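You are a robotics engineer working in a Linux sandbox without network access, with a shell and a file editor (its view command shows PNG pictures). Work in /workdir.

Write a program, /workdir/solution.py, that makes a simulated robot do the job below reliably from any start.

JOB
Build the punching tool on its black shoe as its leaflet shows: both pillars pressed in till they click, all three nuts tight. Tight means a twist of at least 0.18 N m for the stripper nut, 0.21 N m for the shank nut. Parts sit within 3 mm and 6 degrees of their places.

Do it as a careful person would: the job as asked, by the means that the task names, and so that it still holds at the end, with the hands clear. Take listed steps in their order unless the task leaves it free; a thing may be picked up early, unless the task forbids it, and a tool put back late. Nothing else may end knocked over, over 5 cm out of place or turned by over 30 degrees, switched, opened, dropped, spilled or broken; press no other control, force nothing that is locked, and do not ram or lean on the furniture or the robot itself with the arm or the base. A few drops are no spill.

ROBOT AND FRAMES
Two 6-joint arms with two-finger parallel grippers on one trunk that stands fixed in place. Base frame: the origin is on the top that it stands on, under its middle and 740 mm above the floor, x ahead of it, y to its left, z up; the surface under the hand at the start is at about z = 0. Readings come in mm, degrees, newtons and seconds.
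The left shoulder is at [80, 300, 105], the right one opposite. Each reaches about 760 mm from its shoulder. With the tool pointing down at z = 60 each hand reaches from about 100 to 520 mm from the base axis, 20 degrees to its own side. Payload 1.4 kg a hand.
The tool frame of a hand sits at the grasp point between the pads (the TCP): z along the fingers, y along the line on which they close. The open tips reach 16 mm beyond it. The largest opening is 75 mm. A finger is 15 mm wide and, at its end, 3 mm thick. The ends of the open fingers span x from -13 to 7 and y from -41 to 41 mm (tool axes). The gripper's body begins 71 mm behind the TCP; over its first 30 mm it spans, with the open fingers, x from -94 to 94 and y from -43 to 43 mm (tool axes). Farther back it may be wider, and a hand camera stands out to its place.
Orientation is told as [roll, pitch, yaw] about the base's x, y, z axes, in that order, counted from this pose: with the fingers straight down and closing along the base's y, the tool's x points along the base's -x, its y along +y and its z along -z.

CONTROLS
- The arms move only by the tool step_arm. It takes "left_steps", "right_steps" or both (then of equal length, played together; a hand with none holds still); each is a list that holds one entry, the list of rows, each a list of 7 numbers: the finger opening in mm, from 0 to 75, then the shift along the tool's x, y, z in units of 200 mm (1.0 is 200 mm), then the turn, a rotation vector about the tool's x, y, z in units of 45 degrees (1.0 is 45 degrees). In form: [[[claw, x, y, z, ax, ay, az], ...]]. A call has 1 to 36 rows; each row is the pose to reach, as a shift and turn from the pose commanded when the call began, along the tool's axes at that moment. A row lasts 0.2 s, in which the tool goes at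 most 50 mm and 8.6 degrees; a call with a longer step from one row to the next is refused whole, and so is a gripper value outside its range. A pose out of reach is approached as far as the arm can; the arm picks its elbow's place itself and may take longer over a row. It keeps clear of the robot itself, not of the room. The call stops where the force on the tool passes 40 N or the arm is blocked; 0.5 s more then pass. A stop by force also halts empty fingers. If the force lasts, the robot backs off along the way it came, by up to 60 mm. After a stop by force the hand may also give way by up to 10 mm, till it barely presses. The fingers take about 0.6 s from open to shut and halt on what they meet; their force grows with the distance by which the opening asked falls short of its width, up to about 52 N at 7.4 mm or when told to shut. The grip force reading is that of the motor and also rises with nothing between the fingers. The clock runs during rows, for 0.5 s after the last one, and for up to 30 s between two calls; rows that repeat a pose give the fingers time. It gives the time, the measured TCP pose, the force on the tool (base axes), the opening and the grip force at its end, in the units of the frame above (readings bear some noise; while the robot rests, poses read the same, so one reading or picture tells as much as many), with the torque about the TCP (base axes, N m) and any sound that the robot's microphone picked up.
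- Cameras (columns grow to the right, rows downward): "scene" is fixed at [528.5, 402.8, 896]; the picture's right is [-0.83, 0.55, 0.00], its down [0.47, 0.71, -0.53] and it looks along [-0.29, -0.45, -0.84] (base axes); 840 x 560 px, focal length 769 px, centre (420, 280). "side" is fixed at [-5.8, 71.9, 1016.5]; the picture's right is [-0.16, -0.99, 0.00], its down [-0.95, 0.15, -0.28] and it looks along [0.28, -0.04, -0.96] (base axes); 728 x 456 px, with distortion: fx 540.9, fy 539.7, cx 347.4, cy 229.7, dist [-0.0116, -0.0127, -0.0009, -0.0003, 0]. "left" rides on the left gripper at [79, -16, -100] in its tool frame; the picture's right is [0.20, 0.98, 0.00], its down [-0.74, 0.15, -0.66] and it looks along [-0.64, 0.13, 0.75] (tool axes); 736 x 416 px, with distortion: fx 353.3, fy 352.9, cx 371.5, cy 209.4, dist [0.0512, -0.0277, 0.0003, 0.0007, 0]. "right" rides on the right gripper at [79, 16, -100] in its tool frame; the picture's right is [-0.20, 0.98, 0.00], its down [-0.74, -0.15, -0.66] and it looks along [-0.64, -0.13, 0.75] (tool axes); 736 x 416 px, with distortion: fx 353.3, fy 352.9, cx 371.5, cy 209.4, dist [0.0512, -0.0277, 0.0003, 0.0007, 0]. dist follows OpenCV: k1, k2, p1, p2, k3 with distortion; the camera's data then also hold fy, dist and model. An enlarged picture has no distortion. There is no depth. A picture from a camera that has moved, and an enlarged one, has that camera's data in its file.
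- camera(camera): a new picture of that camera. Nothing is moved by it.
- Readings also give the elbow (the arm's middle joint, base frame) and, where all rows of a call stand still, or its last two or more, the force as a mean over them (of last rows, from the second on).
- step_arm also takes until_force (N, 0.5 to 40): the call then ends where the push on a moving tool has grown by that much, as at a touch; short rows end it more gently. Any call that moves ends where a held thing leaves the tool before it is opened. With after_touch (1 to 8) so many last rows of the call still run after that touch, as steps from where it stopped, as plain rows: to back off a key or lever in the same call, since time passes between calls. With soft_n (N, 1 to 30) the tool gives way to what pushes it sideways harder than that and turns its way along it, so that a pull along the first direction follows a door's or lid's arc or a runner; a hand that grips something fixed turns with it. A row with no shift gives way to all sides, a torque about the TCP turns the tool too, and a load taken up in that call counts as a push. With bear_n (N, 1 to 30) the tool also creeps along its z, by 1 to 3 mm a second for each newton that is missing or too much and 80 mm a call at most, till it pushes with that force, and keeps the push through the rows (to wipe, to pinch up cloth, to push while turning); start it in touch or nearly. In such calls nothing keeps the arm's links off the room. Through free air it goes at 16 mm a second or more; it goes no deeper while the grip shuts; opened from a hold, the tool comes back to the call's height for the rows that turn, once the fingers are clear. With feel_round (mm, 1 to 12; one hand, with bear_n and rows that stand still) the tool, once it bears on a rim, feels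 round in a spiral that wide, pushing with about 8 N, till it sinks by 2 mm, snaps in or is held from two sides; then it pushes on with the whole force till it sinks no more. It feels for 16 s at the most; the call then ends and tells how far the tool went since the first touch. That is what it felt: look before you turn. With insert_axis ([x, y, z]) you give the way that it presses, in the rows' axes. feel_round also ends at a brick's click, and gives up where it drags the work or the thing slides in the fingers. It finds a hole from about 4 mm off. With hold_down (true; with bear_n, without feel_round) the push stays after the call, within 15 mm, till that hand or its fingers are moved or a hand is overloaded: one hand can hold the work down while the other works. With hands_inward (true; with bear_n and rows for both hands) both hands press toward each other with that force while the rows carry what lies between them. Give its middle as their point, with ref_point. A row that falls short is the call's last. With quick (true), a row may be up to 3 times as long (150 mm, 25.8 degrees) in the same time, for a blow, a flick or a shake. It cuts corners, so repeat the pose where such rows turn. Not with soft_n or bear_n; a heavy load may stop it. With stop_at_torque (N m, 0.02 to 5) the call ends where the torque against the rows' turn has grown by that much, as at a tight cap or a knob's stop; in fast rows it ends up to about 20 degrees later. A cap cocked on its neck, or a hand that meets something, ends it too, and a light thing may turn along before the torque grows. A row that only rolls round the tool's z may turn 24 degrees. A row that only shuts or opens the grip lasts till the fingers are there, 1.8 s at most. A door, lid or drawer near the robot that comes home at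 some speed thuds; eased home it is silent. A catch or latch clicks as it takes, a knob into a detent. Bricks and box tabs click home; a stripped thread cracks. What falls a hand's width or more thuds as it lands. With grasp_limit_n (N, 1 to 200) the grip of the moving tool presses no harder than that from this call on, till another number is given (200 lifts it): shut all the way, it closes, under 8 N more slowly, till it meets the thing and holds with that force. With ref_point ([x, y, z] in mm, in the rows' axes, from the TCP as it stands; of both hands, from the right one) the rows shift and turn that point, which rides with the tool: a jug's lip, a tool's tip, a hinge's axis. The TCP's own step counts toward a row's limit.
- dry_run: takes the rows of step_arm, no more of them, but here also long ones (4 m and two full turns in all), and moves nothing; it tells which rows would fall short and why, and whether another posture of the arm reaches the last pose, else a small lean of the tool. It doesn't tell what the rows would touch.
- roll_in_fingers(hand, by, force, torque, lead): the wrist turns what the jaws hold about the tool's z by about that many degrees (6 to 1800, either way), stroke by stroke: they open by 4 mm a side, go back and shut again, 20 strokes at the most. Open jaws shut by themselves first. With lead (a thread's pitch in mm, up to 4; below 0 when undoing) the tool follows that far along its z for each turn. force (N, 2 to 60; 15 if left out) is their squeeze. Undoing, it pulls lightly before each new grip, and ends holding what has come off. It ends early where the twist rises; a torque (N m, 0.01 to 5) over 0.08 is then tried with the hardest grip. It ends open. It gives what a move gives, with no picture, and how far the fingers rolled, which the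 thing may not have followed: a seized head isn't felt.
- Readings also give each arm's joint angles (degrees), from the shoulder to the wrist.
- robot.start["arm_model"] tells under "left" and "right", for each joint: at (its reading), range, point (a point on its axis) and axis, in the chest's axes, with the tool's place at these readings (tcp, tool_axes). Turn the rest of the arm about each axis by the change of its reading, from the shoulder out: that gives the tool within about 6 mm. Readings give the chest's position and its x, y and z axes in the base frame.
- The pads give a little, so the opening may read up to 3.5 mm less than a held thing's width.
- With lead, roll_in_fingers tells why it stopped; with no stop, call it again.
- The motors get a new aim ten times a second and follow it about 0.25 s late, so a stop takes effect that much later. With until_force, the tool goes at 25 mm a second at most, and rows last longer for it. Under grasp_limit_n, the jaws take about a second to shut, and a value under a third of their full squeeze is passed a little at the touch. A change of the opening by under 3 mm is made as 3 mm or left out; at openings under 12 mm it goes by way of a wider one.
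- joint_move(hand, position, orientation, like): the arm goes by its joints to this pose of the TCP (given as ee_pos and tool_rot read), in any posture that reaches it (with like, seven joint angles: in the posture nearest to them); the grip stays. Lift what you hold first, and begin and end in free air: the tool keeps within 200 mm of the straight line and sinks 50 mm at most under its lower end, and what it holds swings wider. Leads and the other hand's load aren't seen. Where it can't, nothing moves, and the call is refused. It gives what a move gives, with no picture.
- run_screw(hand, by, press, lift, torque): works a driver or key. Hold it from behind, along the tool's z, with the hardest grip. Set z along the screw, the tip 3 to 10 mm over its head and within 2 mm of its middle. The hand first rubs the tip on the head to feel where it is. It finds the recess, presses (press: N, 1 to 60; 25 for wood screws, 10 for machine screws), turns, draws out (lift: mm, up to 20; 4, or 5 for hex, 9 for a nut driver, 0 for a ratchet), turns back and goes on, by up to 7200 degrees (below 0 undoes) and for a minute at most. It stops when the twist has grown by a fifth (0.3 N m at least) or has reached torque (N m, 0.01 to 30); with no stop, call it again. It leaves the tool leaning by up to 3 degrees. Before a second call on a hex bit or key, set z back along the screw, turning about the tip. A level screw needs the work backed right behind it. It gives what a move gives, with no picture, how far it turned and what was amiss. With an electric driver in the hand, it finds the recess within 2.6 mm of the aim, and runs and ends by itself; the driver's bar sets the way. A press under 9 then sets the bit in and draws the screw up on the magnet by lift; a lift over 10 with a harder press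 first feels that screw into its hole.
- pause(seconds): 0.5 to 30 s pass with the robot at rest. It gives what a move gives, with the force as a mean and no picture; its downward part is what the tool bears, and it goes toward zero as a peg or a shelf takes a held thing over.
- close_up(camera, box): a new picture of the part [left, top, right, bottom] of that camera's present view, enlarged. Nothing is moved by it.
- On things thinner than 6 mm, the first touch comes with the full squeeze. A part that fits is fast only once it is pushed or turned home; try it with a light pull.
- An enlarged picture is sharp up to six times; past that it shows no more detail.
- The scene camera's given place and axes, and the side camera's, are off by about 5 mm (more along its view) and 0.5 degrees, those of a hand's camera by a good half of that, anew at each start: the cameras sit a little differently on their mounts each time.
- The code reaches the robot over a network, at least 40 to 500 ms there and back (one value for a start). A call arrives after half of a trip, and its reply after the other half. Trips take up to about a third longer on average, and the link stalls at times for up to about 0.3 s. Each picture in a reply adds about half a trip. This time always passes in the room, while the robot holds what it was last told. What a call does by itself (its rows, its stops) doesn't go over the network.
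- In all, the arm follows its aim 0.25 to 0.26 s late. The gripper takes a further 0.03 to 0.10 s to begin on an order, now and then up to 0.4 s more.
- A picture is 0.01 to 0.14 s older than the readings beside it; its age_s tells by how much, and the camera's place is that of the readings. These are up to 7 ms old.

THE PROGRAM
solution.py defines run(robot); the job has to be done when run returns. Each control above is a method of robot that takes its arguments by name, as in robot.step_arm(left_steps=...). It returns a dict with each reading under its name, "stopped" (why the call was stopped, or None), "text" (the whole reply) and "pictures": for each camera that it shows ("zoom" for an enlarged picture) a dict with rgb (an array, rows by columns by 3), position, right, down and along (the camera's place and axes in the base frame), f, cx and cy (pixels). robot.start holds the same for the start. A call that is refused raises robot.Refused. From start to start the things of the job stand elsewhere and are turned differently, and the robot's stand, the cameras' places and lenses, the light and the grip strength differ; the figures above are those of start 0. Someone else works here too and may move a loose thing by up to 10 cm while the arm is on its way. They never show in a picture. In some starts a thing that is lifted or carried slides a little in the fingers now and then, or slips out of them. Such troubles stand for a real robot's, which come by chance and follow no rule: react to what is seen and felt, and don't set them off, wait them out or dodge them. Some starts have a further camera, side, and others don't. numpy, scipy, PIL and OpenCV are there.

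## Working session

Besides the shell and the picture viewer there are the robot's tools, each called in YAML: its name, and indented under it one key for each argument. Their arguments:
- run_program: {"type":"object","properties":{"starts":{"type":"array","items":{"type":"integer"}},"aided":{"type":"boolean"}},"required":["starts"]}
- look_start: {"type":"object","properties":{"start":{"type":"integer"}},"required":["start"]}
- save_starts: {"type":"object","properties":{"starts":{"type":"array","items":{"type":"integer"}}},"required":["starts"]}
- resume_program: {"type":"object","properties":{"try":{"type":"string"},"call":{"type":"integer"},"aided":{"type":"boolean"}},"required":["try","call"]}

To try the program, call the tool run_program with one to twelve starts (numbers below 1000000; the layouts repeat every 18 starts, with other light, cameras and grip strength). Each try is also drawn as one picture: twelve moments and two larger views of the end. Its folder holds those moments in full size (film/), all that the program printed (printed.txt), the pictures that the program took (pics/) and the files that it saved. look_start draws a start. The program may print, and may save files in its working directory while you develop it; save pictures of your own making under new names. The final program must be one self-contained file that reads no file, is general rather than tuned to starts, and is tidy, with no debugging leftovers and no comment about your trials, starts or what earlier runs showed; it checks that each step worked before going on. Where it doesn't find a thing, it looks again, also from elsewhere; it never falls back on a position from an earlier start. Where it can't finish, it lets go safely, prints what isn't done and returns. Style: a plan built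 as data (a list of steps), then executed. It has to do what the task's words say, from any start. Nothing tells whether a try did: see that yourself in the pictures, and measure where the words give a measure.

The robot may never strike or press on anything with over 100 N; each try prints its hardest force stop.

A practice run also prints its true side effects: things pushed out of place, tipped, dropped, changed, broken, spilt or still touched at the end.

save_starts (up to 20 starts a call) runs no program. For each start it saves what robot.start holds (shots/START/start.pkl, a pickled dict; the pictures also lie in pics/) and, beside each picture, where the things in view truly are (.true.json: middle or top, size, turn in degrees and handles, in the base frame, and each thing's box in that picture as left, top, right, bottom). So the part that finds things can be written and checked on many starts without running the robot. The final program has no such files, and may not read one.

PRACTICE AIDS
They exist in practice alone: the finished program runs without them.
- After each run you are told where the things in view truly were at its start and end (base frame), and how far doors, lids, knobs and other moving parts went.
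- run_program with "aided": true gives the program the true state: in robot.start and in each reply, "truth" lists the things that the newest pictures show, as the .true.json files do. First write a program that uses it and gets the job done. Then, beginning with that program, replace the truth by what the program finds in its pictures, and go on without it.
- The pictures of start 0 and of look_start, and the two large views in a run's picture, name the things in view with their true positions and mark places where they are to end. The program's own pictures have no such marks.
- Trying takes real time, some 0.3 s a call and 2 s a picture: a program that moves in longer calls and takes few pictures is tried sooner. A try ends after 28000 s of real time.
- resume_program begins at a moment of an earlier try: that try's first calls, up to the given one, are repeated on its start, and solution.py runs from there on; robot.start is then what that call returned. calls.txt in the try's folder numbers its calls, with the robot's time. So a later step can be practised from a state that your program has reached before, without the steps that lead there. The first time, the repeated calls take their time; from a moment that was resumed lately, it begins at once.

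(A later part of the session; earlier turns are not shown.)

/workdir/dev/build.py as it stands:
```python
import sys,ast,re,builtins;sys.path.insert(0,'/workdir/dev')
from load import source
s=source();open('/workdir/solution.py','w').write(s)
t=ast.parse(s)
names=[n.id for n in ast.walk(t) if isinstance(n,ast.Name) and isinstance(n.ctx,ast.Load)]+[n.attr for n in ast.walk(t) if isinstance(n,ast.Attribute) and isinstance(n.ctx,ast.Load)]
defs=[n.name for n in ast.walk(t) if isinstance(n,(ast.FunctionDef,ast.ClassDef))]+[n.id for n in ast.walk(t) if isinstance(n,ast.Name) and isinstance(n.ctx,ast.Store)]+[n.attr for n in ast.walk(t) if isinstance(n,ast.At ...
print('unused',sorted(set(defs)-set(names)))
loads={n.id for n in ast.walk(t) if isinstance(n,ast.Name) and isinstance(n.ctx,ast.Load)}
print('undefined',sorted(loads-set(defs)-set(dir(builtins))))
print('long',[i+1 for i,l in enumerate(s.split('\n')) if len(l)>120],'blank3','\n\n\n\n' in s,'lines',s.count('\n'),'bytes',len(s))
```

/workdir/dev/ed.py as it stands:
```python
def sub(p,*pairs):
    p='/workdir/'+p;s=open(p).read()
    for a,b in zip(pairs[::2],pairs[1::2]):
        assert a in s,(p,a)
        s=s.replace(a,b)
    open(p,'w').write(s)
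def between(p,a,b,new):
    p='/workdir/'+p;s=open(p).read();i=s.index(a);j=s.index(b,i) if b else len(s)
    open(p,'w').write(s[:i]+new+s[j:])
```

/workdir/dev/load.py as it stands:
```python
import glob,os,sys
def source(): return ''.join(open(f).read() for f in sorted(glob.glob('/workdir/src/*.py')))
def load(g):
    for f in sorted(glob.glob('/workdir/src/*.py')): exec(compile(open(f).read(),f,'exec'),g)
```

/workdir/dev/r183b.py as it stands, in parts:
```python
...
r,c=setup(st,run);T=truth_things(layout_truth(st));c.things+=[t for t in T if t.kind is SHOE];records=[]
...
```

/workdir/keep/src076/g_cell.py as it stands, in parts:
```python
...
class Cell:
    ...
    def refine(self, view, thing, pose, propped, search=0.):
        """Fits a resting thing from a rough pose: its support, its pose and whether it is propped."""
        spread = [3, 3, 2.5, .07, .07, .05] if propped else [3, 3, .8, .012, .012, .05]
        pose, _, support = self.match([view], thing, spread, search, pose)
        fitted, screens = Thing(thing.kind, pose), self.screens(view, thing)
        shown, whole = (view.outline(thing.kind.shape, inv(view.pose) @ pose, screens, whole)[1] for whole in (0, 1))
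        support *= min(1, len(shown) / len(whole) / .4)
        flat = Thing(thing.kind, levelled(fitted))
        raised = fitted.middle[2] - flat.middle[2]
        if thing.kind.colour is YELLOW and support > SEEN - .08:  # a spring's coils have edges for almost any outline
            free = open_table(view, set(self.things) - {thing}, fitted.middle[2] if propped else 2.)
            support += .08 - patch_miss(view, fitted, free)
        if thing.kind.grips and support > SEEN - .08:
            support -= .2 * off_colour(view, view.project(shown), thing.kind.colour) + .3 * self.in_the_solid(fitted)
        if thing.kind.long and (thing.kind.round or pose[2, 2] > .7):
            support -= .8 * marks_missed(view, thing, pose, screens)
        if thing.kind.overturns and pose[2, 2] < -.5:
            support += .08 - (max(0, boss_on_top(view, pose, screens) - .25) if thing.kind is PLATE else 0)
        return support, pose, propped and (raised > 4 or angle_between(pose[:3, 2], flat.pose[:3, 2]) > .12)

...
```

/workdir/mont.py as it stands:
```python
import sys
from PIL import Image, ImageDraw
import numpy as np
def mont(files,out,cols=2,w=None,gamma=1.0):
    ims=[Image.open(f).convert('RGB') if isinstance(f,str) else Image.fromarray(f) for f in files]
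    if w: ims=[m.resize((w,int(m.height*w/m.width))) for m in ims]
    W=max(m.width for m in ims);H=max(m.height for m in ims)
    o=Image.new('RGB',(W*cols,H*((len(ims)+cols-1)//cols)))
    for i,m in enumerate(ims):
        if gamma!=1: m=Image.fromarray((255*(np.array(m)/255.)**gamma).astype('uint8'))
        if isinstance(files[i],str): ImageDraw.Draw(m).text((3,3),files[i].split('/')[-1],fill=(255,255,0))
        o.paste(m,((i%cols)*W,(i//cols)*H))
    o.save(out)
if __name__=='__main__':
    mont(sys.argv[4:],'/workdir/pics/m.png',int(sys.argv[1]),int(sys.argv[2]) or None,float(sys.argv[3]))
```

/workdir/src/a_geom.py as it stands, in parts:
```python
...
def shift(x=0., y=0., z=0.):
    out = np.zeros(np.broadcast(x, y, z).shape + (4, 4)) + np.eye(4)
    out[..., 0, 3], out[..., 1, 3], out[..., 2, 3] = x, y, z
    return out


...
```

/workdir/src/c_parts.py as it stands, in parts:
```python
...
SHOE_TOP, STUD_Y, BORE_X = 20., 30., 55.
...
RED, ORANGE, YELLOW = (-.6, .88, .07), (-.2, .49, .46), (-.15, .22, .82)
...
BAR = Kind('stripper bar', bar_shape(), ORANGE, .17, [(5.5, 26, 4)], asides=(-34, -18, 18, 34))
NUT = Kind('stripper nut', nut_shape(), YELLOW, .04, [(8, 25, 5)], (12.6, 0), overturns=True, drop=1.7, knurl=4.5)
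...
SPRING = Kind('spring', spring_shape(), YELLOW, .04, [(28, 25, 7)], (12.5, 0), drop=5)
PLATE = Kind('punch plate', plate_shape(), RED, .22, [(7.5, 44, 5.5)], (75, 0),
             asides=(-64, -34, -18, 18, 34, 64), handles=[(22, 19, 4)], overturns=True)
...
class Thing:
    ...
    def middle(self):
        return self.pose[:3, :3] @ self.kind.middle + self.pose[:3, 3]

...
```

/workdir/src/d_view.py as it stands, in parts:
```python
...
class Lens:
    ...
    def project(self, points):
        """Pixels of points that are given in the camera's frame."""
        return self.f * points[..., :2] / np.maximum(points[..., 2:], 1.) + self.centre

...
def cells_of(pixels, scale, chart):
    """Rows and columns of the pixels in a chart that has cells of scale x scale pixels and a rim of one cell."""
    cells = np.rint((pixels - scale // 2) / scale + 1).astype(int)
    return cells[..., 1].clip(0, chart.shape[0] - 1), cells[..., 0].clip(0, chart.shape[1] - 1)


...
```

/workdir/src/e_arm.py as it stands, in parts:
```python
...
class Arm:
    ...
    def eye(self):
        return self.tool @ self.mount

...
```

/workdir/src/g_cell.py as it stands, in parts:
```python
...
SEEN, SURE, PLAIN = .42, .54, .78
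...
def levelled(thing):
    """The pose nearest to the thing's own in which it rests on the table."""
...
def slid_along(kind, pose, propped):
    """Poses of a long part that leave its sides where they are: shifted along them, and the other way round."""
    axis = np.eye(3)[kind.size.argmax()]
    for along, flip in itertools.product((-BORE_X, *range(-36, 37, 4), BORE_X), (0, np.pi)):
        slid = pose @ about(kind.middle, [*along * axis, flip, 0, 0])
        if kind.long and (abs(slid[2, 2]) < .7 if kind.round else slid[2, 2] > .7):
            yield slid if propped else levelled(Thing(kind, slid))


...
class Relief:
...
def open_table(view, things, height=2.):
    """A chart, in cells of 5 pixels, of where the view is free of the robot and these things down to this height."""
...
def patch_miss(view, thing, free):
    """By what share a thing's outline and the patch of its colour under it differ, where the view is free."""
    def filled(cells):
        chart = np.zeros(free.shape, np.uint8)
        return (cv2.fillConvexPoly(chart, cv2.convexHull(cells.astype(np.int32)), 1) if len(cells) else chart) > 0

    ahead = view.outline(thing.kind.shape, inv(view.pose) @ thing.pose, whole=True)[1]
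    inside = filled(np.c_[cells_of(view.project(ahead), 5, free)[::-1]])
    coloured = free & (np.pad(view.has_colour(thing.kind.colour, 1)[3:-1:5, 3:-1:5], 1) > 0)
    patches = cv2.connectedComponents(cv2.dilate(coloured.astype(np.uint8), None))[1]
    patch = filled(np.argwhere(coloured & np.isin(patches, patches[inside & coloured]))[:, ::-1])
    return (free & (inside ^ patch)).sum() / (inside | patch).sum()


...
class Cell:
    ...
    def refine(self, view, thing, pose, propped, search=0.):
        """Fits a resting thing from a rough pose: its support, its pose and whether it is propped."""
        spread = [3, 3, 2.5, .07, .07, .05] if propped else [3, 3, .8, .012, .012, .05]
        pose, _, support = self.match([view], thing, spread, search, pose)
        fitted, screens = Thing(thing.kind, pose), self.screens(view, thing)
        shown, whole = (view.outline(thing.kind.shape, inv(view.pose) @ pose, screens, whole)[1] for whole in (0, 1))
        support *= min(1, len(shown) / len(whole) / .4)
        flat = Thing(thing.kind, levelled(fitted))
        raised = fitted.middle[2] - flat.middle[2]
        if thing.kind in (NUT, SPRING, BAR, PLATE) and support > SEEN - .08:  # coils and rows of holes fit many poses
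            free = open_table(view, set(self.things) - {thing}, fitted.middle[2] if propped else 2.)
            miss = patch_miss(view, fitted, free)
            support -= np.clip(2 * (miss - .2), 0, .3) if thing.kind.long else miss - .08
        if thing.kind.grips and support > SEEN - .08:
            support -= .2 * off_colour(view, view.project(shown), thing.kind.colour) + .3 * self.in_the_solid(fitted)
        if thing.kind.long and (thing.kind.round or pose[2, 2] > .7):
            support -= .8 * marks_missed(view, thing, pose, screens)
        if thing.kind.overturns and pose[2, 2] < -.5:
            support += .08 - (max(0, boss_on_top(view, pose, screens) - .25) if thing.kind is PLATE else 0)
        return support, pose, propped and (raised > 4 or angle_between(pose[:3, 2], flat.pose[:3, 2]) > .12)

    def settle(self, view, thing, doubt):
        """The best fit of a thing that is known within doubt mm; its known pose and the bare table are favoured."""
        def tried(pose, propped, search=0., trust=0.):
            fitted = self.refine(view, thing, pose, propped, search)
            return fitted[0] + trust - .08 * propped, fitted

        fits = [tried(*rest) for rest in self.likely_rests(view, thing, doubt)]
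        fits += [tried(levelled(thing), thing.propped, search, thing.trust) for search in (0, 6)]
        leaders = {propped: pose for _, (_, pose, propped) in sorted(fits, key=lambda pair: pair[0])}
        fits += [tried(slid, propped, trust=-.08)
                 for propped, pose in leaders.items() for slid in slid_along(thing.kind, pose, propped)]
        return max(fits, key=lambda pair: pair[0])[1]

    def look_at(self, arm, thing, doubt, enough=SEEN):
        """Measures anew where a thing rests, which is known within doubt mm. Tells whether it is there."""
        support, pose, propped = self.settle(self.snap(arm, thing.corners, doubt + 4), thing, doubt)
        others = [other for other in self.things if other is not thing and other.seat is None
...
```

View /workdir/pics/m.png

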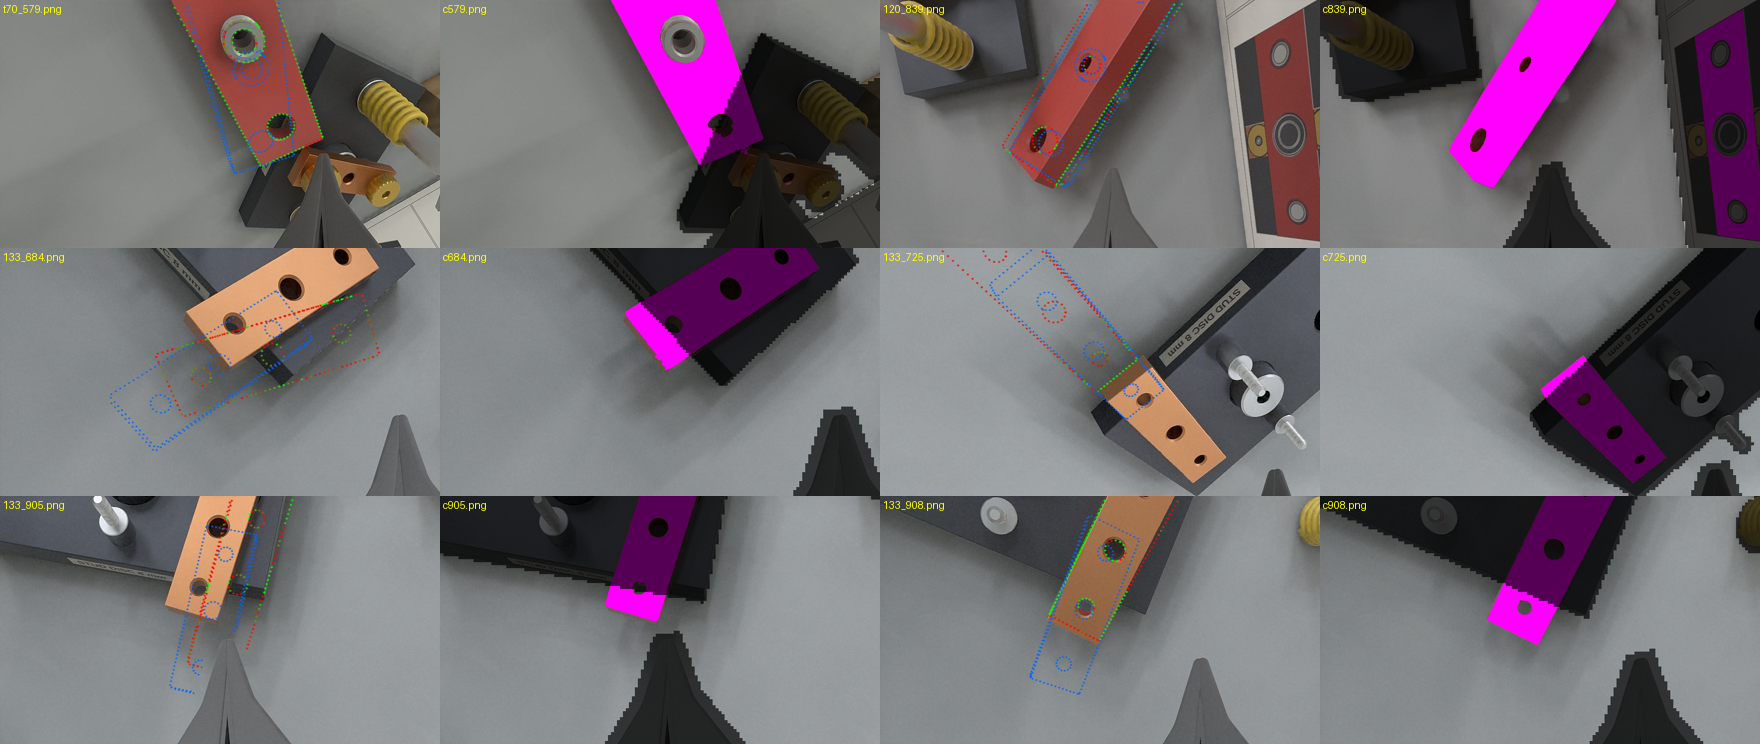

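```bash
cd /workdir && cat > /tmp/e.py <<'EOF'
from ed import *
sub('src/g_cell.py',
'''        if thing.kind in (NUT, SPRING, BAR, PLATE) and support > SEEN - .08:  # coils and rows of holes fit many poses
            free = open_table(view, set(self.things) - {thing}, fitted.middle[2] if propped else 2.)
            miss = patch_miss(view, fitted, free)
            support -= np.clip(2 * (miss - .2), 0, .3) if thing.kind.long else miss - .08
''',
'''        if thing.kind.colour is YELLOW and support > SEEN - .08:  # a spring's coils have edges for almost any outline
            free = open_table(view, set(self.things) - {thing}, fitted.middle[2] if propped else 2.)
            support += .08 - patch_miss(view, fitted, free)
''',
'''    inside = filled(np.c_[cells_of(view.project(ahead), 5, free)[::-1]])
''','''    inside = filled(np.rint((view.project(ahead) + 3) / 5))
''',
'''.sum() / (inside | patch).sum()''','''.sum() / max(1, (inside | patch).sum())''',
'''slid_along(thing.kind, pose, propped)]
''','''slid_along(thing.kind, pose, propped)]
        if thing.kind in (BAR, PLATE):  # a row of holes also fits when shifted by one; the patch of colour does not
            free = open_table(view, set(self.things) - {thing})
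            fits = [(score - 1.5 * max(.12, patch_miss(view, Thing(thing.kind, fitted[1]), free)), fitted)
                    for score, fitted in fits if fitted[0] > SEEN - .08] or fits
''')
EOF
dev/py /tmp/e.py; (timeout 570 dev/py /workdir/dev/plates2.py 0 & timeout 570 dev/py /workdir/dev/plates2.py 1; wait)
```

```text
wrong 043_start64 118 punch plate -1 0.57 0.86 [-52.3    4.78  26.2 ]
wrong 048_start70 610 punch plate 1 0.62 0.87 [ 4.85 -0.35 -0.35]
wrong 054_start109 577 punch plate -1 0.56 0.84 [-13.61   0.    -0.18]
wrong 056_start120 938 punch plate -1 0.63 0.75 [-35.37   0.03   0.07]
wrong 056_start120 1025 punch plate -1 0.56 0.80 [3.05 0.02 0.13]
wrong 056_start133 684 stripper bar 1 0.85 0.71 [-2.74 -1.56 -6.89]
wrong 056_start133 681 stripper bar 1 0.85 0.67 [-3.   -1.85 -5.43]
wrong 056_start133 914 stripper bar 1 0.90 0.80 [-3.94 -0.38 -9.91]
wrong 056_start133 911 stripper bar 1 0.87 0.66 [-3.11 -1.36 -5.26]
wrong 056_start133 1121 stripper bar -1 0.85 0.64 [-8.69  1.63 -5.65]
wrong 057_start124 201 punch plate 1 0.63 0.83 [-4.02  0.02 -0.02]
162 Counter({('stripper bar', 'right'): 35, ('punch plate', 'right'): 22, ('punch plate', 'rejected'): 9, ('stripper bar', 'WRONG'): 2, ('punch plate', 'WRONG'): 1})
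163 Counter({('stripper bar', 'right'): 30, ('punch plate', 'right'): 26, ('punch plate', 'rejected'): 7, ('punch plate', 'WRONG'): 5, ('stripper bar', 'WRONG'): 3})
```

```bash
cd /workdir && timeout 300 dev/py /workdir/dev/r183b.py | tail -2; dev/py /workdir/dev/build.py && cp solution.py keep/v078.py && rm -rf keep/src078 && cp -r src keep/src078 && diff keep/v076.py solution.py; free -m; df -h /workdir | tail -1
```

```text
from 55 0.6369504 [58.81 -0.03  0.29]
[([170.0, -396.0, 13.0], -88.0)]
unused ['_']
undefined ['trouble']
long [] blank3 False lines 2507 bytes 126858
515a516
>     @functools.lru_cache(1)
518c519
<         return self.blurred(1.15) @ TINTS - self.grey
---
>         return cv2.GaussianBlur(self.image, (0, 0), 1.15) @ TINTS - self.grey
1050c1051
<     for along, flip in itertools.product(range(-36, 37, 4), (0, np.pi)):
---
>     for along, flip in itertools.product((-BORE_X, *range(-36, 37, 4), BORE_X), (0, np.pi)):
1121c1122
<     inside = filled(np.c_[cells_of(view.project(ahead), 5, free)[::-1]])
---
>     inside = filled(np.rint((view.project(ahead) + 3) / 5))
1125c1126
<     return (free & (inside ^ patch)).sum() / (inside | patch).sum()
---
>     return (free & (inside ^ patch)).sum() / max(1, (inside | patch).sum())
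1353a1355,1358
>         if thing.kind in (BAR, PLATE):  # a row of holes also fits when shifted by one; the patch of colour does not
>             free = open_table(view, set(self.things) - {thing})
>             fits = [(score - 1.5 * max(.12, patch_miss(view, Thing(thing.kind, fitted[1]), free)), fitted)
>                     for score, fitted in fits if fitted[0] > SEEN - .08] or fits
1463a1469,1478
>     def sight_shoe(self, view, doubt):
>         """Fits the shoe in the view of a hand whose readings may be off by doubt mm and by some degrees."""
>         spread = np.array([doubt] * 3 + [.06] * 3)
>         best = self.match([view], self.shoe, spread, doubt)
>         for guess in self.rng.normal(size=(24, 6)) * spread * [.4, .4, .4, 1, 1, 1]:
>             if best[2] < .7:
>                 other = self.match([view], self.shoe, spread, doubt, about(self.shoe.middle, guess) @ self.shoe.pose)
>                 best = other if other[2] > max(best[2], .6) else best
>         return best
> 
1481c1496
<             pose, covariance, support = self.match([view], self.shoe, [doubt] * 3 + [.06] * 3, doubt)
---
>             pose, covariance, support = self.sight_shoe(view, doubt)
1669a1685,1686
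>     for view in views:
>         view.answers.clear()
               total        used        free      shared  buff/cache   available
Mem:            3984         386        3099          13         754        3597
Swap:              0           0           0
/dev/vda        252G   13G   69G  16% /
```

```bash
cd /workdir && cat >> dev/r183b.py <<'EOF'
free=open_table(v,set(c.things))
for d in (58.8,55,23,5,3.8,2,0):
    f=c.refine(v,t,levelled(Thing(PLATE,p@shift(d))),False);print(d,'%.2f'%f[0],(inv(p)@f[1])[:3,3],'%.2f'%patch_miss(v,Thing(PLATE,f[1]),free))
EOF
timeout 300 dev/py /workdir/dev/r183b.py | tail -7
```

```text
58.8 0.63 [58.76 -0.01  0.25] 0.28
55 0.55 [56.29  0.   -0.01] 0.27
23 0.42 [24.46 -0.14 -0.91] 0.18
5 0.45 [ 5.44 -0.17 -1.02] 0.11
3.8 0.44 [ 5.39 -0.17 -1.05] 0.11
2 0.77 [-0.03  0.01 -0.03] 0.04
0 0.77 [-0.06  0.01 -0.07] 0.04
```

```bash
cd /workdir && cat > /tmp/e.py <<'EOF'
from ed import *
sub('src/g_cell.py',
'''    axis = np.eye(3)[kind.size.argmax()]
    for along, flip in itertools.product((-BORE_X, *range(-36, 37, 4), BORE_X), (0, np.pi)):''',
'''    axis, reach = np.eye(3)[kind.size.argmax()], 60 if kind is PLATE else 36
    for along, flip in itertools.product(range(-reach, reach + 1, 4), (0, np.pi)):''')
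EOF
dev/py /tmp/e.py; timeout 100 dev/py /workdir/dev/r183b.py | grep '^from 55';  (timeout 530 dev/py /workdir/dev/plates2.py 0 & timeout 530 dev/py /workdir/dev/plates2.py 1; wait)
```

```text
from 55 0.7697241 [-0.08  0.01 -0.09]
wrong 056_start120 938 punch plate -1 0.63 0.75 [-35.37   0.03   0.07]
wrong 056_start133 684 stripper bar 1 0.85 0.71 [-2.74 -1.56 -6.89]
wrong 056_start133 914 stripper bar 1 0.90 0.80 [-3.94 -0.38 -9.91]
wrong 056_start133 681 stripper bar 1 0.85 0.67 [-3.   -1.85 -5.43]
wrong 056_start133 911 stripper bar 1 0.87 0.66 [-3.11 -1.36 -5.26]
wrong 056_start133 1121 stripper bar -1 0.85 0.64 [-8.69  1.63 -5.65]
162 Counter({('stripper bar', 'right'): 35, ('punch plate', 'right'): 32, ('stripper bar', 'WRONG'): 2})
163 Counter({('punch plate', 'right'): 30, ('stripper bar', 'right'): 30, ('punch plate', 'rejected'): 7, ('stripper bar', 'WRONG'): 3, ('punch plate', 'WRONG'): 1})
```

```bash
cd /workdir && dev/py /workdir/dev/build.py && cp solution.py keep/v078.py && rm -rf keep/src078 && cp -r src keep/src078; pgrep -fa dev/ | head
```

```text
unused ['_']
undefined ['trouble']
long [] blank3 False lines 2507 bytes 126884
2070 bash /dev/fd/3
27415 bash /dev/fd/3
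27416 bash /dev/fd/3
```

run_program:
  starts: [178,185,186,187,188,189,190,191,192,193]

```text
start 178: the program ran to its end; ended at 1103 s after 720 calls; force stops 0; side effects: none; picture: runs/080_start178/film.png
truly, at the start (base frame, mm): die shoe middle [340.0, -19.0, 28.0], turned 134.0 degrees; die spring middle [394.0, 294.0, 22.0], turned -177.0 degrees; die spring middle [114.0, 207.0, 22.0], turned 88.0 degrees; round die middle [276.0, 136.0, 11.0], turned 115.0 degrees; stripper bar middle [205.0, -46.0, 5.0], turned -34.0 degrees; punch plate middle [141.0, -147.0, 13.0], turned 13.0 degrees; round punch middle [350.0, 145.0, 37.0], turned -90.0 degrees; guide pillar middle [164.0, 79.0, 11.0], turned 93.0 degrees; stripper nut middle [417.0, -185.0, 7.0], turned -41.0 degrees; guide pillar middle [112.0, 123.0, 11.0], turned 21.0 degrees; stripper nut middle [306.0, -206.0, 7.0], turned 143.0 degrees; shank nut middle [-4.0, -101.0, 15.0], turned -93.0 degrees; round stone middle [334.0, 322.0, 10.0], turned -90.0 degrees; hexagon stone middle [336.0, 378.0, 9.0], turned -76.0 degrees; small round stone middle [282.0, 350.0, 9.0], turned -90.0 degrees; hexagon stone middle [228.0, 320.0, 9.0], turned -50.0 degrees
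truly, at the end (base frame, mm): die shoe middle [340.0, -19.0, 28.0], turned 134.0 degrees; die spring middle [301.0, 20.0, 46.0], turned 135.0 degrees; die spring middle [378.0, -59.0, 46.0], turned 43.0 degrees; round die middle [339.0, -19.0, 21.0], turned 86.0 degrees; stripper bar middle [340.0, -19.0, 39.0], turned -46.0 degrees; punch plate middle [340.0, -19.0, 81.0], turned -46.0 degrees; round punch middle [340.0, -19.0, 72.0], turned -108.0 degrees; guide pillar middle [301.0, 20.0, 55.0], turned -167.0 degrees; stripper nut middle [361.0, 2.0, 51.0], turned -35.0 degrees; guide pillar middle [378.0, -59.0, 55.0], turned 175.0 degrees; stripper nut middle [318.0, -40.0, 51.0], turned 102.0 degrees; shank nut middle [340.0, -19.0, 107.0], turned 169.0 degrees; square stone middle [230.0, 380.0, 9.0], turned -70.0 degrees; hexagon stone middle [228.0, 320.0, 9.0], turned -50.0 degrees; small round stone middle [282.0, 350.0, 9.0], turned -90.0 degrees; hexagon stone middle [336.0, 378.0, 9.0], turned -76.0 degrees
put on the shank nut: the shank nut has slipped out of the fingers
The punching tool is built.

start 185: the program ran to its end; ended at 1137 s after 707 calls; force stops 0; side effects: none; picture: runs/080_start185/film.png
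truly, at the start (base frame, mm): die shoe middle [282.0, 30.0, 28.0], turned 175.0 degrees; die spring middle [206.0, 138.0, 22.0], turned 8.0 degrees; die spring middle [199.0, 229.0, 22.0], turned 56.0 degrees; round die middle [469.0, -41.0, 11.0], turned 43.0 degrees; stripper bar middle [453.0, -257.0, 5.0], turned 179.0 degrees; punch plate middle [339.0, -158.0, 13.0], turned -38.0 degrees; round punch middle [400.0, 245.0, 37.0], turned -90.0 degrees; guide pillar middle [325.0, 192.0, 11.0], turned -105.0 degrees; stripper nut middle [399.0, -4.0, 7.0], turned -80.0 degrees; guide pillar middle [427.0, 48.0, 11.0], turned 177.0 degrees; stripper nut middle [460.0, 16.0, 7.0], turned 5.0 degrees; shank nut middle [91.0, -140.0, 15.0], turned -3.0 degrees; round stone middle [384.0, 422.0, 10.0], turned -90.0 degrees; small round stone middle [332.0, 450.0, 9.0], turned -90.0 degrees; hexagon stone middle [386.0, 478.0, 9.0], turned -76.0 degrees; punching tool leaflet middle [609.0, 45.0, 133.0], turned -91.0 degrees
truly, at the end (base frame, mm): die shoe middle [282.0, 30.0, 28.0], turned 175.0 degrees; die spring middle [227.0, 34.0, 46.0], turned -18.0 degrees; die spring middle [337.0, 25.0, 46.0], turned -115.0 degrees; round die middle [282.0, 30.0, 21.0], turned 67.0 degrees; stripper bar middle [283.0, 30.0, 39.0], turned 175.0 degrees; punch plate middle [282.0, 30.0, 81.0], turned -6.0 degrees; round punch middle [282.0, 30.0, 72.0], turned -139.0 degrees; guide pillar middle [227.0, 35.0, 55.0], turned -154.0 degrees; stripper nut middle [279.0, 0.0, 51.0], turned -94.0 degrees; guide pillar middle [337.0, 25.0, 55.0], turned -64.0 degrees; stripper nut middle [285.0, 60.0, 51.0], turned 6.0 degrees; shank nut middle [282.0, 30.0, 107.0], turned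 35.0 degrees; hexagon stone middle [278.0, 420.0, 9.0], turned -50.0 degrees; small round stone middle [332.0, 450.0, 9.0], turned -90.0 degrees; round stone middle [384.0, 422.0, 10.0], turned -90.0 degrees; hexagon stone middle [386.0, 478.0, 9.0], turned -76.0 degrees
The punching tool is built.

start 186: the program ran to its end; ended at 1228 s after 667 calls; force stops 0; side effects: none; picture: runs/080_start186/film.png
truly, at the start (base frame, mm): die shoe middle [273.0, -194.0, 28.0], turned -89.0 degrees; die spring middle [307.0, 8.0, 22.0], turned -6.0 degrees; die spring middle [118.0, -154.0, 22.0], turned -71.0 degrees; round die middle [204.0, -64.0, 11.0], turned -74.0 degrees; stripper bar middle [402.0, -411.0, 5.0], turned -124.0 degrees; punch plate middle [179.0, -359.0, 13.0], turned -85.0 degrees; round punch middle [350.0, 45.0, 37.0], turned -90.0 degrees; guide pillar middle [404.0, -130.0, 11.0], turned -18.0 degrees; stripper nut middle [309.0, -392.0, 7.0], turned 7.0 degrees; guide pillar middle [396.0, 93.0, 11.0], turned 87.0 degrees; stripper nut middle [251.0, -58.0, 7.0], turned 171.0 degrees; shank nut middle [249.0, -425.0, 15.0], turned 25.0 degrees; hexagon stone middle [336.0, 278.0, 9.0], turned -76.0 degrees; round stone middle [334.0, 222.0, 10.0], turned -90.0 degrees; small round stone middle [282.0, 250.0, 9.0], turned -90.0 degrees; square stone middle [230.0, 280.0, 9.0], turned -70.0 degrees
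truly, at the end (base frame, mm): die shoe middle [273.0, -194.0, 28.0], turned -89.0 degrees; die spring middle [274.0, -249.0, 46.0], turned -34.0 degrees; die spring middle [272.0, -138.0, 46.0], turned -24.0 degrees; round die middle [272.0, -194.0, 21.0], turned -57.0 degrees; stripper bar middle [272.0, -194.0, 39.0], turned -89.0 degrees; punch plate middle [273.0, -194.0, 81.0], turned -89.0 degrees; round punch middle [272.0, -194.0, 72.0], turned -114.0 degrees; guide pillar middle [274.0, -249.0, 55.0], turned -104.0 degrees; stripper nut middle [303.0, -193.0, 51.0], turned 78.0 degrees; guide pillar middle [272.0, -139.0, 55.0], turned -177.0 degrees; stripper nut middle [243.0, -194.0, 51.0], turned 137.0 degrees; shank nut middle [273.0, -194.0, 107.0], turned 143.0 degrees; square stone middle [230.0, 280.0, 9.0], turned -70.0 degrees; small round stone middle [282.0, 250.0, 9.0], turned -90.0 degrees; hexagon stone middle [228.0, 220.0, 9.0], turned -50.0 degrees; hexagon stone middle [336.0, 278.0, 9.0], turned -76.0 degrees
The punching tool is built.

start 187: the program ran to its end; ended at 1491 s after 801 calls; force stops 0; side effects: none; picture: runs/080_start187/film.png
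truly, at the start (base frame, mm): die shoe middle [179.0, 35.0, 28.0], turned -5.0 degrees; die spring middle [332.0, 62.0, 22.0], turned -141.0 degrees; die spring middle [277.0, 264.0, 22.0], turned -126.0 degrees; round die middle [293.0, -22.0, 11.0], turned -81.0 degrees; stripper bar middle [323.0, -381.0, 5.0], turned 121.0 degrees; punch plate middle [309.0, -208.0, 13.0], turned 100.0 degrees; round punch middle [400.0, 145.0, 37.0], turned -90.0 degrees; guide pillar middle [436.0, 153.0, 11.0], turned -92.0 degrees; stripper nut middle [417.0, -103.0, 7.0], turned -108.0 degrees; guide pillar middle [336.0, 249.0, 11.0], turned 8.0 degrees; stripper nut middle [135.0, -197.0, 7.0], turned -138.0 degrees; shank nut middle [89.0, -134.0, 15.0], turned 129.0 degrees; round stone middle [384.0, 322.0, 10.0], turned -90.0 degrees; hexagon stone middle [386.0, 378.0, 9.0], turned -76.0 degrees; small round stone middle [332.0, 350.0, 9.0], turned -90.0 degrees; hexagon stone middle [278.0, 320.0, 9.0], turned -50.0 degrees
truly, at the end (base frame, mm): die shoe middle [179.0, 36.0, 28.0], turned -5.0 degrees; die spring middle [124.0, 40.0, 46.0], turned 20.0 degrees; die spring middle [234.0, 30.0, 46.0], turned 37.0 degrees; round die middle [179.0, 35.0, 21.0], turned 140.0 degrees; stripper bar middle [179.0, 36.0, 39.0], turned 175.0 degrees; punch plate middle [179.0, 36.0, 81.0], turned 175.0 degrees; round punch middle [179.0, 36.0, 72.0], turned -139.0 degrees; guide pillar middle [124.0, 40.0, 55.0], turned -83.0 degrees; stripper nut middle [177.0, 6.0, 51.0], turned -122.0 degrees; guide pillar middle [234.0, 31.0, 55.0], turned -51.0 degrees; stripper nut middle [182.0, 65.0, 51.0], turned -150.0 degrees; shank nut middle [179.0, 36.0, 107.0],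 turned -62.0 degrees; hexagon stone middle [278.0, 320.0, 9.0], turned -50.0 degrees; square stone middle [280.0, 380.0, 9.0], turned -70.0 degrees; small round stone middle [332.0, 350.0, 9.0], turned -90.0 degrees; round stone middle [384.0, 322.0, 10.0], turned -90.0 degrees
stand the second pillar in its bore: the pillar has slipped out of the fingers
The punching tool is built.

start 188: the program ran to its end; ended at 1218 s after 710 calls; force stops 0; side effects: none; picture: runs/080_start188/film.png
truly, at the start (base frame, mm): die shoe middle [179.0, -61.0, 28.0], turned 167.0 degrees; die spring middle [93.0, 140.0, 22.0], turned 170.0 degrees; die spring middle [347.0, 89.0, 22.0], turned 7.0 degrees; round die middle [385.0, 13.0, 11.0], turned 112.0 degrees; stripper bar middle [308.0, -41.0, 5.0], turned 179.0 degrees; punch plate middle [268.0, -247.0, 13.0], turned -49.0 degrees; round punch middle [400.0, 145.0, 37.0], turned -90.0 degrees; guide pillar middle [388.0, -51.0, 11.0], turned -138.0 degrees; stripper nut middle [149.0, -333.0, 7.0], turned 104.0 degrees; guide pillar middle [278.0, 136.0, 11.0], turned 92.0 degrees; stripper nut middle [461.0, -247.0, 7.0], turned 16.0 degrees; shank nut middle [492.0, -318.0, 15.0], turned 19.0 degrees; round stone middle [384.0, 322.0, 10.0], turned -90.0 degrees; hexagon stone middle [386.0, 378.0, 9.0], turned -76.0 degrees; small round stone middle [332.0, 350.0, 9.0], turned -90.0 degrees; hexagon stone middle [278.0, 320.0, 9.0], turned -50.0 degrees
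truly, at the end (base frame, mm): die shoe middle [179.0, -61.0, 28.0], turned 167.0 degrees; die spring middle [125.0, -48.0, 46.0], turned -144.0 degrees; die spring middle [232.0, -73.0, 46.0], turned -161.0 degrees; round die middle [179.0, -60.0, 21.0], turned -51.0 degrees; stripper bar middle [179.0, -60.0, 39.0], turned 168.0 degrees; punch plate middle [179.0, -61.0, 81.0], turned -14.0 degrees; round punch middle [179.0, -61.0, 72.0], turned -153.0 degrees; guide pillar middle [125.0, -48.0, 55.0], turned -73.0 degrees; stripper nut middle [172.0, -90.0, 51.0], turned 67.0 degrees; guide pillar middle [232.0, -73.0, 55.0], turned 48.0 degrees; stripper nut middle [186.0, -32.0, 51.0], turned 152.0 degrees; shank nut middle [179.0, -61.0, 107.0], turned -99.0 degrees; square stone middle [280.0, 380.0, 9.0], turned -70.0 degrees; hexagon stone middle [278.0, 320.0, 9.0], turned -50.0 degrees; small round stone middle [332.0, 350.0, 9.0], turned -90.0 degrees; hexagon stone middle [386.0, 378.0, 9.0], turned -76.0 degrees
put on the first stripper nut: the stripper nut has slipped out of the fingers
The punching tool is built.

start 189: the program ran to its end; ended at 1040 s after 711 calls; force stops 0; side effects: none; picture: runs/080_start189/film.png
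truly, at the start (base frame, mm): die shoe middle [200.0, -8.0, 28.0], turned 87.0 degrees; die spring middle [347.0, -41.0, 22.0], turned 172.0 degrees; die spring middle [437.0, 158.0, 22.0], turned 15.0 degrees; round die middle [449.0, 264.0, 11.0], turned 133.0 degrees; stripper bar middle [338.0, -186.0, 5.0], turned 154.0 degrees; punch plate middle [190.0, -195.0, 13.0], turned 20.0 degrees; round punch middle [350.0, 145.0, 37.0], turned -90.0 degrees; guide pillar middle [169.0, 151.0, 11.0], turned -138.0 degrees; stripper nut middle [290.0, -77.0, 7.0], turned -13.0 degrees; guide pillar middle [358.0, 260.0, 11.0], turned 34.0 degrees; stripper nut middle [220.0, -284.0, 7.0], turned 62.0 degrees; shank nut middle [262.0, -439.0, 15.0], turned -95.0 degrees; round stone middle [334.0, 322.0, 10.0], turned -90.0 degrees; hexagon stone middle [336.0, 378.0, 9.0], turned -76.0 degrees; small round stone middle [282.0, 350.0, 9.0], turned -90.0 degrees; hexagon stone middle [228.0, 320.0, 9.0], turned -50.0 degrees
truly, at the end (base frame, mm): die shoe middle [200.0, -8.0, 28.0], turned 87.0 degrees; die spring middle [197.0, -62.0, 46.0], turned 171.0 degrees; die spring middle [203.0, 47.0, 46.0], turned -19.0 degrees; round die middle [200.0, -7.0, 21.0], turned 55.0 degrees; stripper bar middle [200.0, -7.0, 39.0], turned -93.0 degrees; punch plate middle [200.0, -8.0, 81.0], turned 86.0 degrees; round punch middle [200.0, -7.0, 72.0], turned -107.0 degrees; guide pillar middle [203.0, 47.0, 55.0], turned 74.0 degrees; stripper nut middle [230.0, -9.0, 51.0], turned 7.0 degrees; guide pillar middle [197.0, -63.0, 55.0], turned -64.0 degrees; stripper nut middle [170.0, -6.0, 51.0], turned 93.0 degrees; shank nut middle [200.0, -8.0, 107.0], turned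 -74.0 degrees; square stone middle [230.0, 380.0, 9.0], turned -70.0 degrees; hexagon stone middle [228.0, 320.0, 9.0], turned -50.0 degrees; small round stone middle [282.0, 350.0, 9.0], turned -90.0 degrees; round stone middle [334.0, 322.0, 10.0], turned -90.0 degrees
The punching tool is built.

start 190: the program ran to its end; ended at 1147 s after 783 calls; force stops 0; side effects: none; picture: runs/080_start190/film.png
truly, at the start (base frame, mm): die shoe middle [185.0, -144.0, 28.0], turned 167.0 degrees; die spring middle [323.0, -24.0, 22.0], turned -82.0 degrees; die spring middle [222.0, 29.0, 22.0], turned 33.0 degrees; round die middle [163.0, 32.0, 11.0], turned 53.0 degrees; stripper bar middle [422.0, -217.0, 5.0], turned -85.0 degrees; punch plate middle [282.0, -341.0, 13.0], turned 85.0 degrees; round punch middle [400.0, 45.0, 37.0], turned -90.0 degrees; guide pillar middle [418.0, -137.0, 11.0], turned 37.0 degrees; stripper nut middle [391.0, -54.0, 7.0], turned 99.0 degrees; guide pillar middle [388.0, 154.0, 11.0], turned -15.0 degrees; stripper nut middle [201.0, -303.0, 7.0], turned -113.0 degrees; shank nut middle [383.0, -489.0, 15.0], turned -141.0 degrees; hexagon stone middle [386.0, 278.0, 9.0], turned -76.0 degrees; round stone middle [384.0, 222.0, 10.0], turned -90.0 degrees; small round stone middle [332.0, 250.0, 9.0], turned -90.0 degrees; square stone middle [280.0, 280.0, 9.0], turned -70.0 degrees
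truly, at the end (base frame, mm): die shoe middle [185.0, -144.0, 28.0], turned 167.0 degrees; die spring middle [131.0, -132.0, 46.0], turned 100.0 degrees; die spring middle [240.0, -157.0, 46.0], turned 36.0 degrees; stripper bar middle [185.0, -145.0, 39.0], turned -13.0 degrees; punch plate middle [185.0, -144.0, 81.0], turned -13.0 degrees; round punch middle [185.0, -144.0, 72.0], turned -120.0 degrees; guide pillar middle [239.0, -157.0, 55.0], turned -89.0 degrees; stripper nut middle [192.0, -115.0, 51.0], turned 95.0 degrees; guide pillar middle [132.0, -132.0, 55.0], turned 69.0 degrees; stripper nut middle [179.0, -174.0, 51.0], turned -137.0 degrees; shank nut middle [185.0, -144.0, 107.0], turned -110.0 degrees; square stone middle [280.0, 280.0, 9.0], turned -70.0 degrees; hexagon stone middle [278.0, 220.0, 9.0], turned -50.0 degrees; small round stone middle [332.0, 250.0, 9.0], turned -90.0 degrees; hexagon stone middle [386.0, 278.0, 9.0], turned -76.0 degrees; round stone middle [384.0, 222.0, 10.0], turned -90.0 degrees
The punching tool is built.

start 191: the program ran to its end; ended at 1056 s after 683 calls; force stops 0; side effects: none; picture: runs/080_start191/film.png
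truly, at the start (base frame, mm): die shoe middle [332.0, -175.0, 28.0], turned 96.0 degrees; die spring middle [283.0, -28.0, 22.0], turned -2.0 degrees; die spring middle [169.0, 34.0, 22.0], turned 136.0 degrees; round die middle [357.0, 46.0, 11.0], turned 12.0 degrees; stripper bar middle [386.0, -435.0, 5.0], turned -93.0 degrees; punch plate middle [162.0, -118.0, 13.0], turned 67.0 degrees; round punch middle [400.0, -5.0, 37.0], turned -90.0 degrees; guide pillar middle [473.0, 82.0, 11.0], turned 0.0 degrees; stripper nut middle [296.0, -370.0, 7.0], turned -115.0 degrees; guide pillar middle [331.0, 117.0, 11.0], turned 180.0 degrees; stripper nut middle [419.0, -193.0, 7.0], turned 128.0 degrees; shank nut middle [440.0, -272.0, 15.0], turned 47.0 degrees; hexagon stone middle [386.0, 228.0, 9.0], turned -76.0 degrees; small round stone middle [332.0, 200.0, 9.0], turned -90.0 degrees; round stone middle [384.0, 172.0, 10.0], turned -90.0 degrees; square stone middle [280.0, 230.0, 9.0], turned -70.0 degrees
truly, at the end (base frame, mm): die shoe middle [332.0, -175.0, 28.0], turned 96.0 degrees; die spring middle [338.0, -230.0, 46.0], turned -25.0 degrees; die spring middle [326.0, -119.0, 46.0], turned -38.0 degrees; round die middle [332.0, -175.0, 21.0], turned -147.0 degrees; stripper bar middle [331.0, -175.0, 39.0], turned -84.0 degrees; punch plate middle [332.0, -175.0, 81.0], turned -84.0 degrees; round punch middle [331.0, -175.0, 72.0], turned -115.0 degrees; guide pillar middle [326.0, -120.0, 55.0], turned -170.0 degrees; stripper nut middle [302.0, -178.0, 51.0], turned -117.0 degrees; guide pillar middle [338.0, -229.0, 55.0], turned -115.0 degrees; stripper nut middle [361.0, -171.0, 51.0], turned 97.0 degrees; shank nut middle [332.0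, -175.0, 107.0], turned 131.0 degrees; square stone middle [280.0, 230.0, 9.0], turned -70.0 degrees; small round stone middle [332.0, 200.0, 9.0], turned -90.0 degrees; hexagon stone middle [278.0, 170.0, 9.0], turned -50.0 degrees; hexagon stone middle [386.0, 228.0, 9.0], turned -76.0 degrees
The punching tool is built.

start 192: the program ran to its end; ended at 1301 s after 733 calls; force stops 0; side effects: none; picture: runs/080_start192/film.png
truly, at the start (base frame, mm): die shoe middle [268.0, -26.0, 28.0], turned -87.0 degrees; die spring middle [312.0, 240.0, 22.0], turned -42.0 degrees; die spring middle [254.0, 225.0, 22.0], turned -53.0 degrees; round die middle [351.0, 53.0, 11.0], turned 113.0 degrees; stripper bar middle [160.0, 80.0, 5.0], turned -30.0 degrees; punch plate middle [216.0, -236.0, 13.0], turned -106.0 degrees; round punch middle [350.0, 195.0, 37.0], turned -90.0 degrees; guide pillar middle [287.0, 101.0, 11.0], turned 102.0 degrees; stripper nut middle [79.0, -54.0, 7.0], turned -138.0 degrees; guide pillar middle [159.0, 183.0, 11.0], turned 142.0 degrees; stripper nut middle [324.0, -195.0, 7.0], turned -8.0 degrees; shank nut middle [346.0, -293.0, 15.0], turned 40.0 degrees; round stone middle [334.0, 372.0, 10.0], turned -90.0 degrees; hexagon stone middle [336.0, 428.0, 9.0], turned -76.0 degrees; small round stone middle [282.0, 400.0, 9.0], turned -90.0 degrees; hexagon stone middle [228.0, 370.0, 9.0], turned -50.0 degrees
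truly, at the end (base frame, mm): die shoe middle [268.0, -26.0, 28.0], turned -87.0 degrees; die spring middle [272.0, -82.0, 46.0], turned -69.0 degrees; die spring middle [266.0, 29.0, 46.0], turned -81.0 degrees; round die middle [268.0, -26.0, 21.0], turned 70.0 degrees; stripper bar middle [269.0, -27.0, 39.0], turned 93.0 degrees; punch plate middle [268.0, -26.0, 81.0], turned -88.0 degrees; round punch middle [268.0, -26.0, 72.0], turned -140.0 degrees; guide pillar middle [271.0, -81.0, 55.0], turned -178.0 degrees; stripper nut middle [298.0, -25.0, 51.0], turned -111.0 degrees; guide pillar middle [265.0, 29.0, 55.0], turned 170.0 degrees; stripper nut middle [238.0, -28.0, 51.0], turned -29.0 degrees; shank nut middle [268.0, -26.0, 107.0], turned 51.0 degrees; hexagon stone middle [228.0, 370.0, 9.0], turned -50.0 degrees; square stone middle [230.0, 430.0, 9.0], turned -70.0 degrees; small round stone middle [282.0, 400.0, 9.0], turned -90.0 degrees; round stone middle [334.0, 372.0, 10.0], turned -90.0 degrees
put on the shank nut: the shank nut has slipped out of the fingers
The punching tool is built.

start 193: the program ran to its end; ended at 1046 s after 661 calls; force stops 0; side effects: none; picture: runs/080_start193/film.png
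truly, at the start (base frame, mm): die shoe middle [343.0, -198.0, 28.0], turned -90.0 degrees; die spring middle [150.0, -59.0, 22.0], turned -4.0 degrees; die spring middle [235.0, 66.0, 22.0], turned 98.0 degrees; round die middle [155.0, 94.0, 11.0], turned -83.0 degrees; stripper bar middle [403.0, -447.0, 5.0], turned 42.0 degrees; punch plate middle [196.0, -174.0, 13.0], turned -118.0 degrees; round punch middle [400.0, 45.0, 37.0], turned -90.0 degrees; guide pillar middle [301.0, 23.0, 11.0], turned -99.0 degrees; stripper nut middle [313.0, -415.0, 7.0], turned 147.0 degrees; guide pillar middle [486.0, 134.0, 11.0], turned 90.0 degrees; stripper nut middle [138.0, -435.0, 7.0], turned -72.0 degrees; shank nut middle [438.0, -219.0, 15.0], turned -52.0 degrees; hexagon stone middle [386.0, 278.0, 9.0], turned -76.0 degrees; round stone middle [384.0, 222.0, 10.0], turned -90.0 degrees; small round stone middle [332.0, 250.0, 9.0], turned -90.0 degrees; square stone middle [280.0, 280.0, 9.0], turned -70.0 degrees
truly, at the end (base frame, mm): die shoe middle [343.0, -198.0, 28.0], turned -90.0 degrees; die spring middle [344.0, -253.0, 46.0], turned -94.0 degrees; die spring middle [343.0, -143.0, 46.0], turned 85.0 degrees; round die middle [343.0, -198.0, 21.0], turned -67.0 degrees; stripper bar middle [344.0, -198.0, 39.0], turned 90.0 degrees; punch plate middle [343.0, -198.0, 81.0], turned 90.0 degrees; round punch middle [343.0, -198.0, 72.0], turned -118.0 degrees; guide pillar middle [344.0, -253.0, 55.0], turned -103.0 degrees; stripper nut middle [313.0, -198.0, 51.0], turned -133.0 degrees; guide pillar middle [343.0, -143.0, 55.0], turned -161.0 degrees; stripper nut middle [373.0, -198.0, 51.0], turned 26.0 degrees; shank nut middle [343.0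, -198.0, 107.0], turned 110.0 degrees; square stone middle [280.0, 280.0, 9.0], turned -70.0 degrees; hexagon stone middle [278.0, 220.0, 9.0], turned -50.0 degrees; small round stone middle [332.0, 250.0, 9.0], turned -90.0 degrees; hexagon stone middle [386.0, 278.0, 9.0], turned -76.0 degrees
The punching tool is built.
```

```bash
cd /workdir; cat dev/last.sh; dev/last.sh 080 2
```

```text
#!/bin/bash
# last.sh run k : k-th last picture of each start
f=(); for d in /workdir/runs/$1_start*; do p=$(ls $d/pics/*.png $d/pics/*.jpg 2>/dev/null | sort -V | tail -$2 | head -1); n=/tmp/${d##*start}.${p##*.}; cp $p $n; f+=($n); done
/workdir/dev/py /workdir/mont.py ${3:-4} ${4:-460} .7 "${f[@]}"
```

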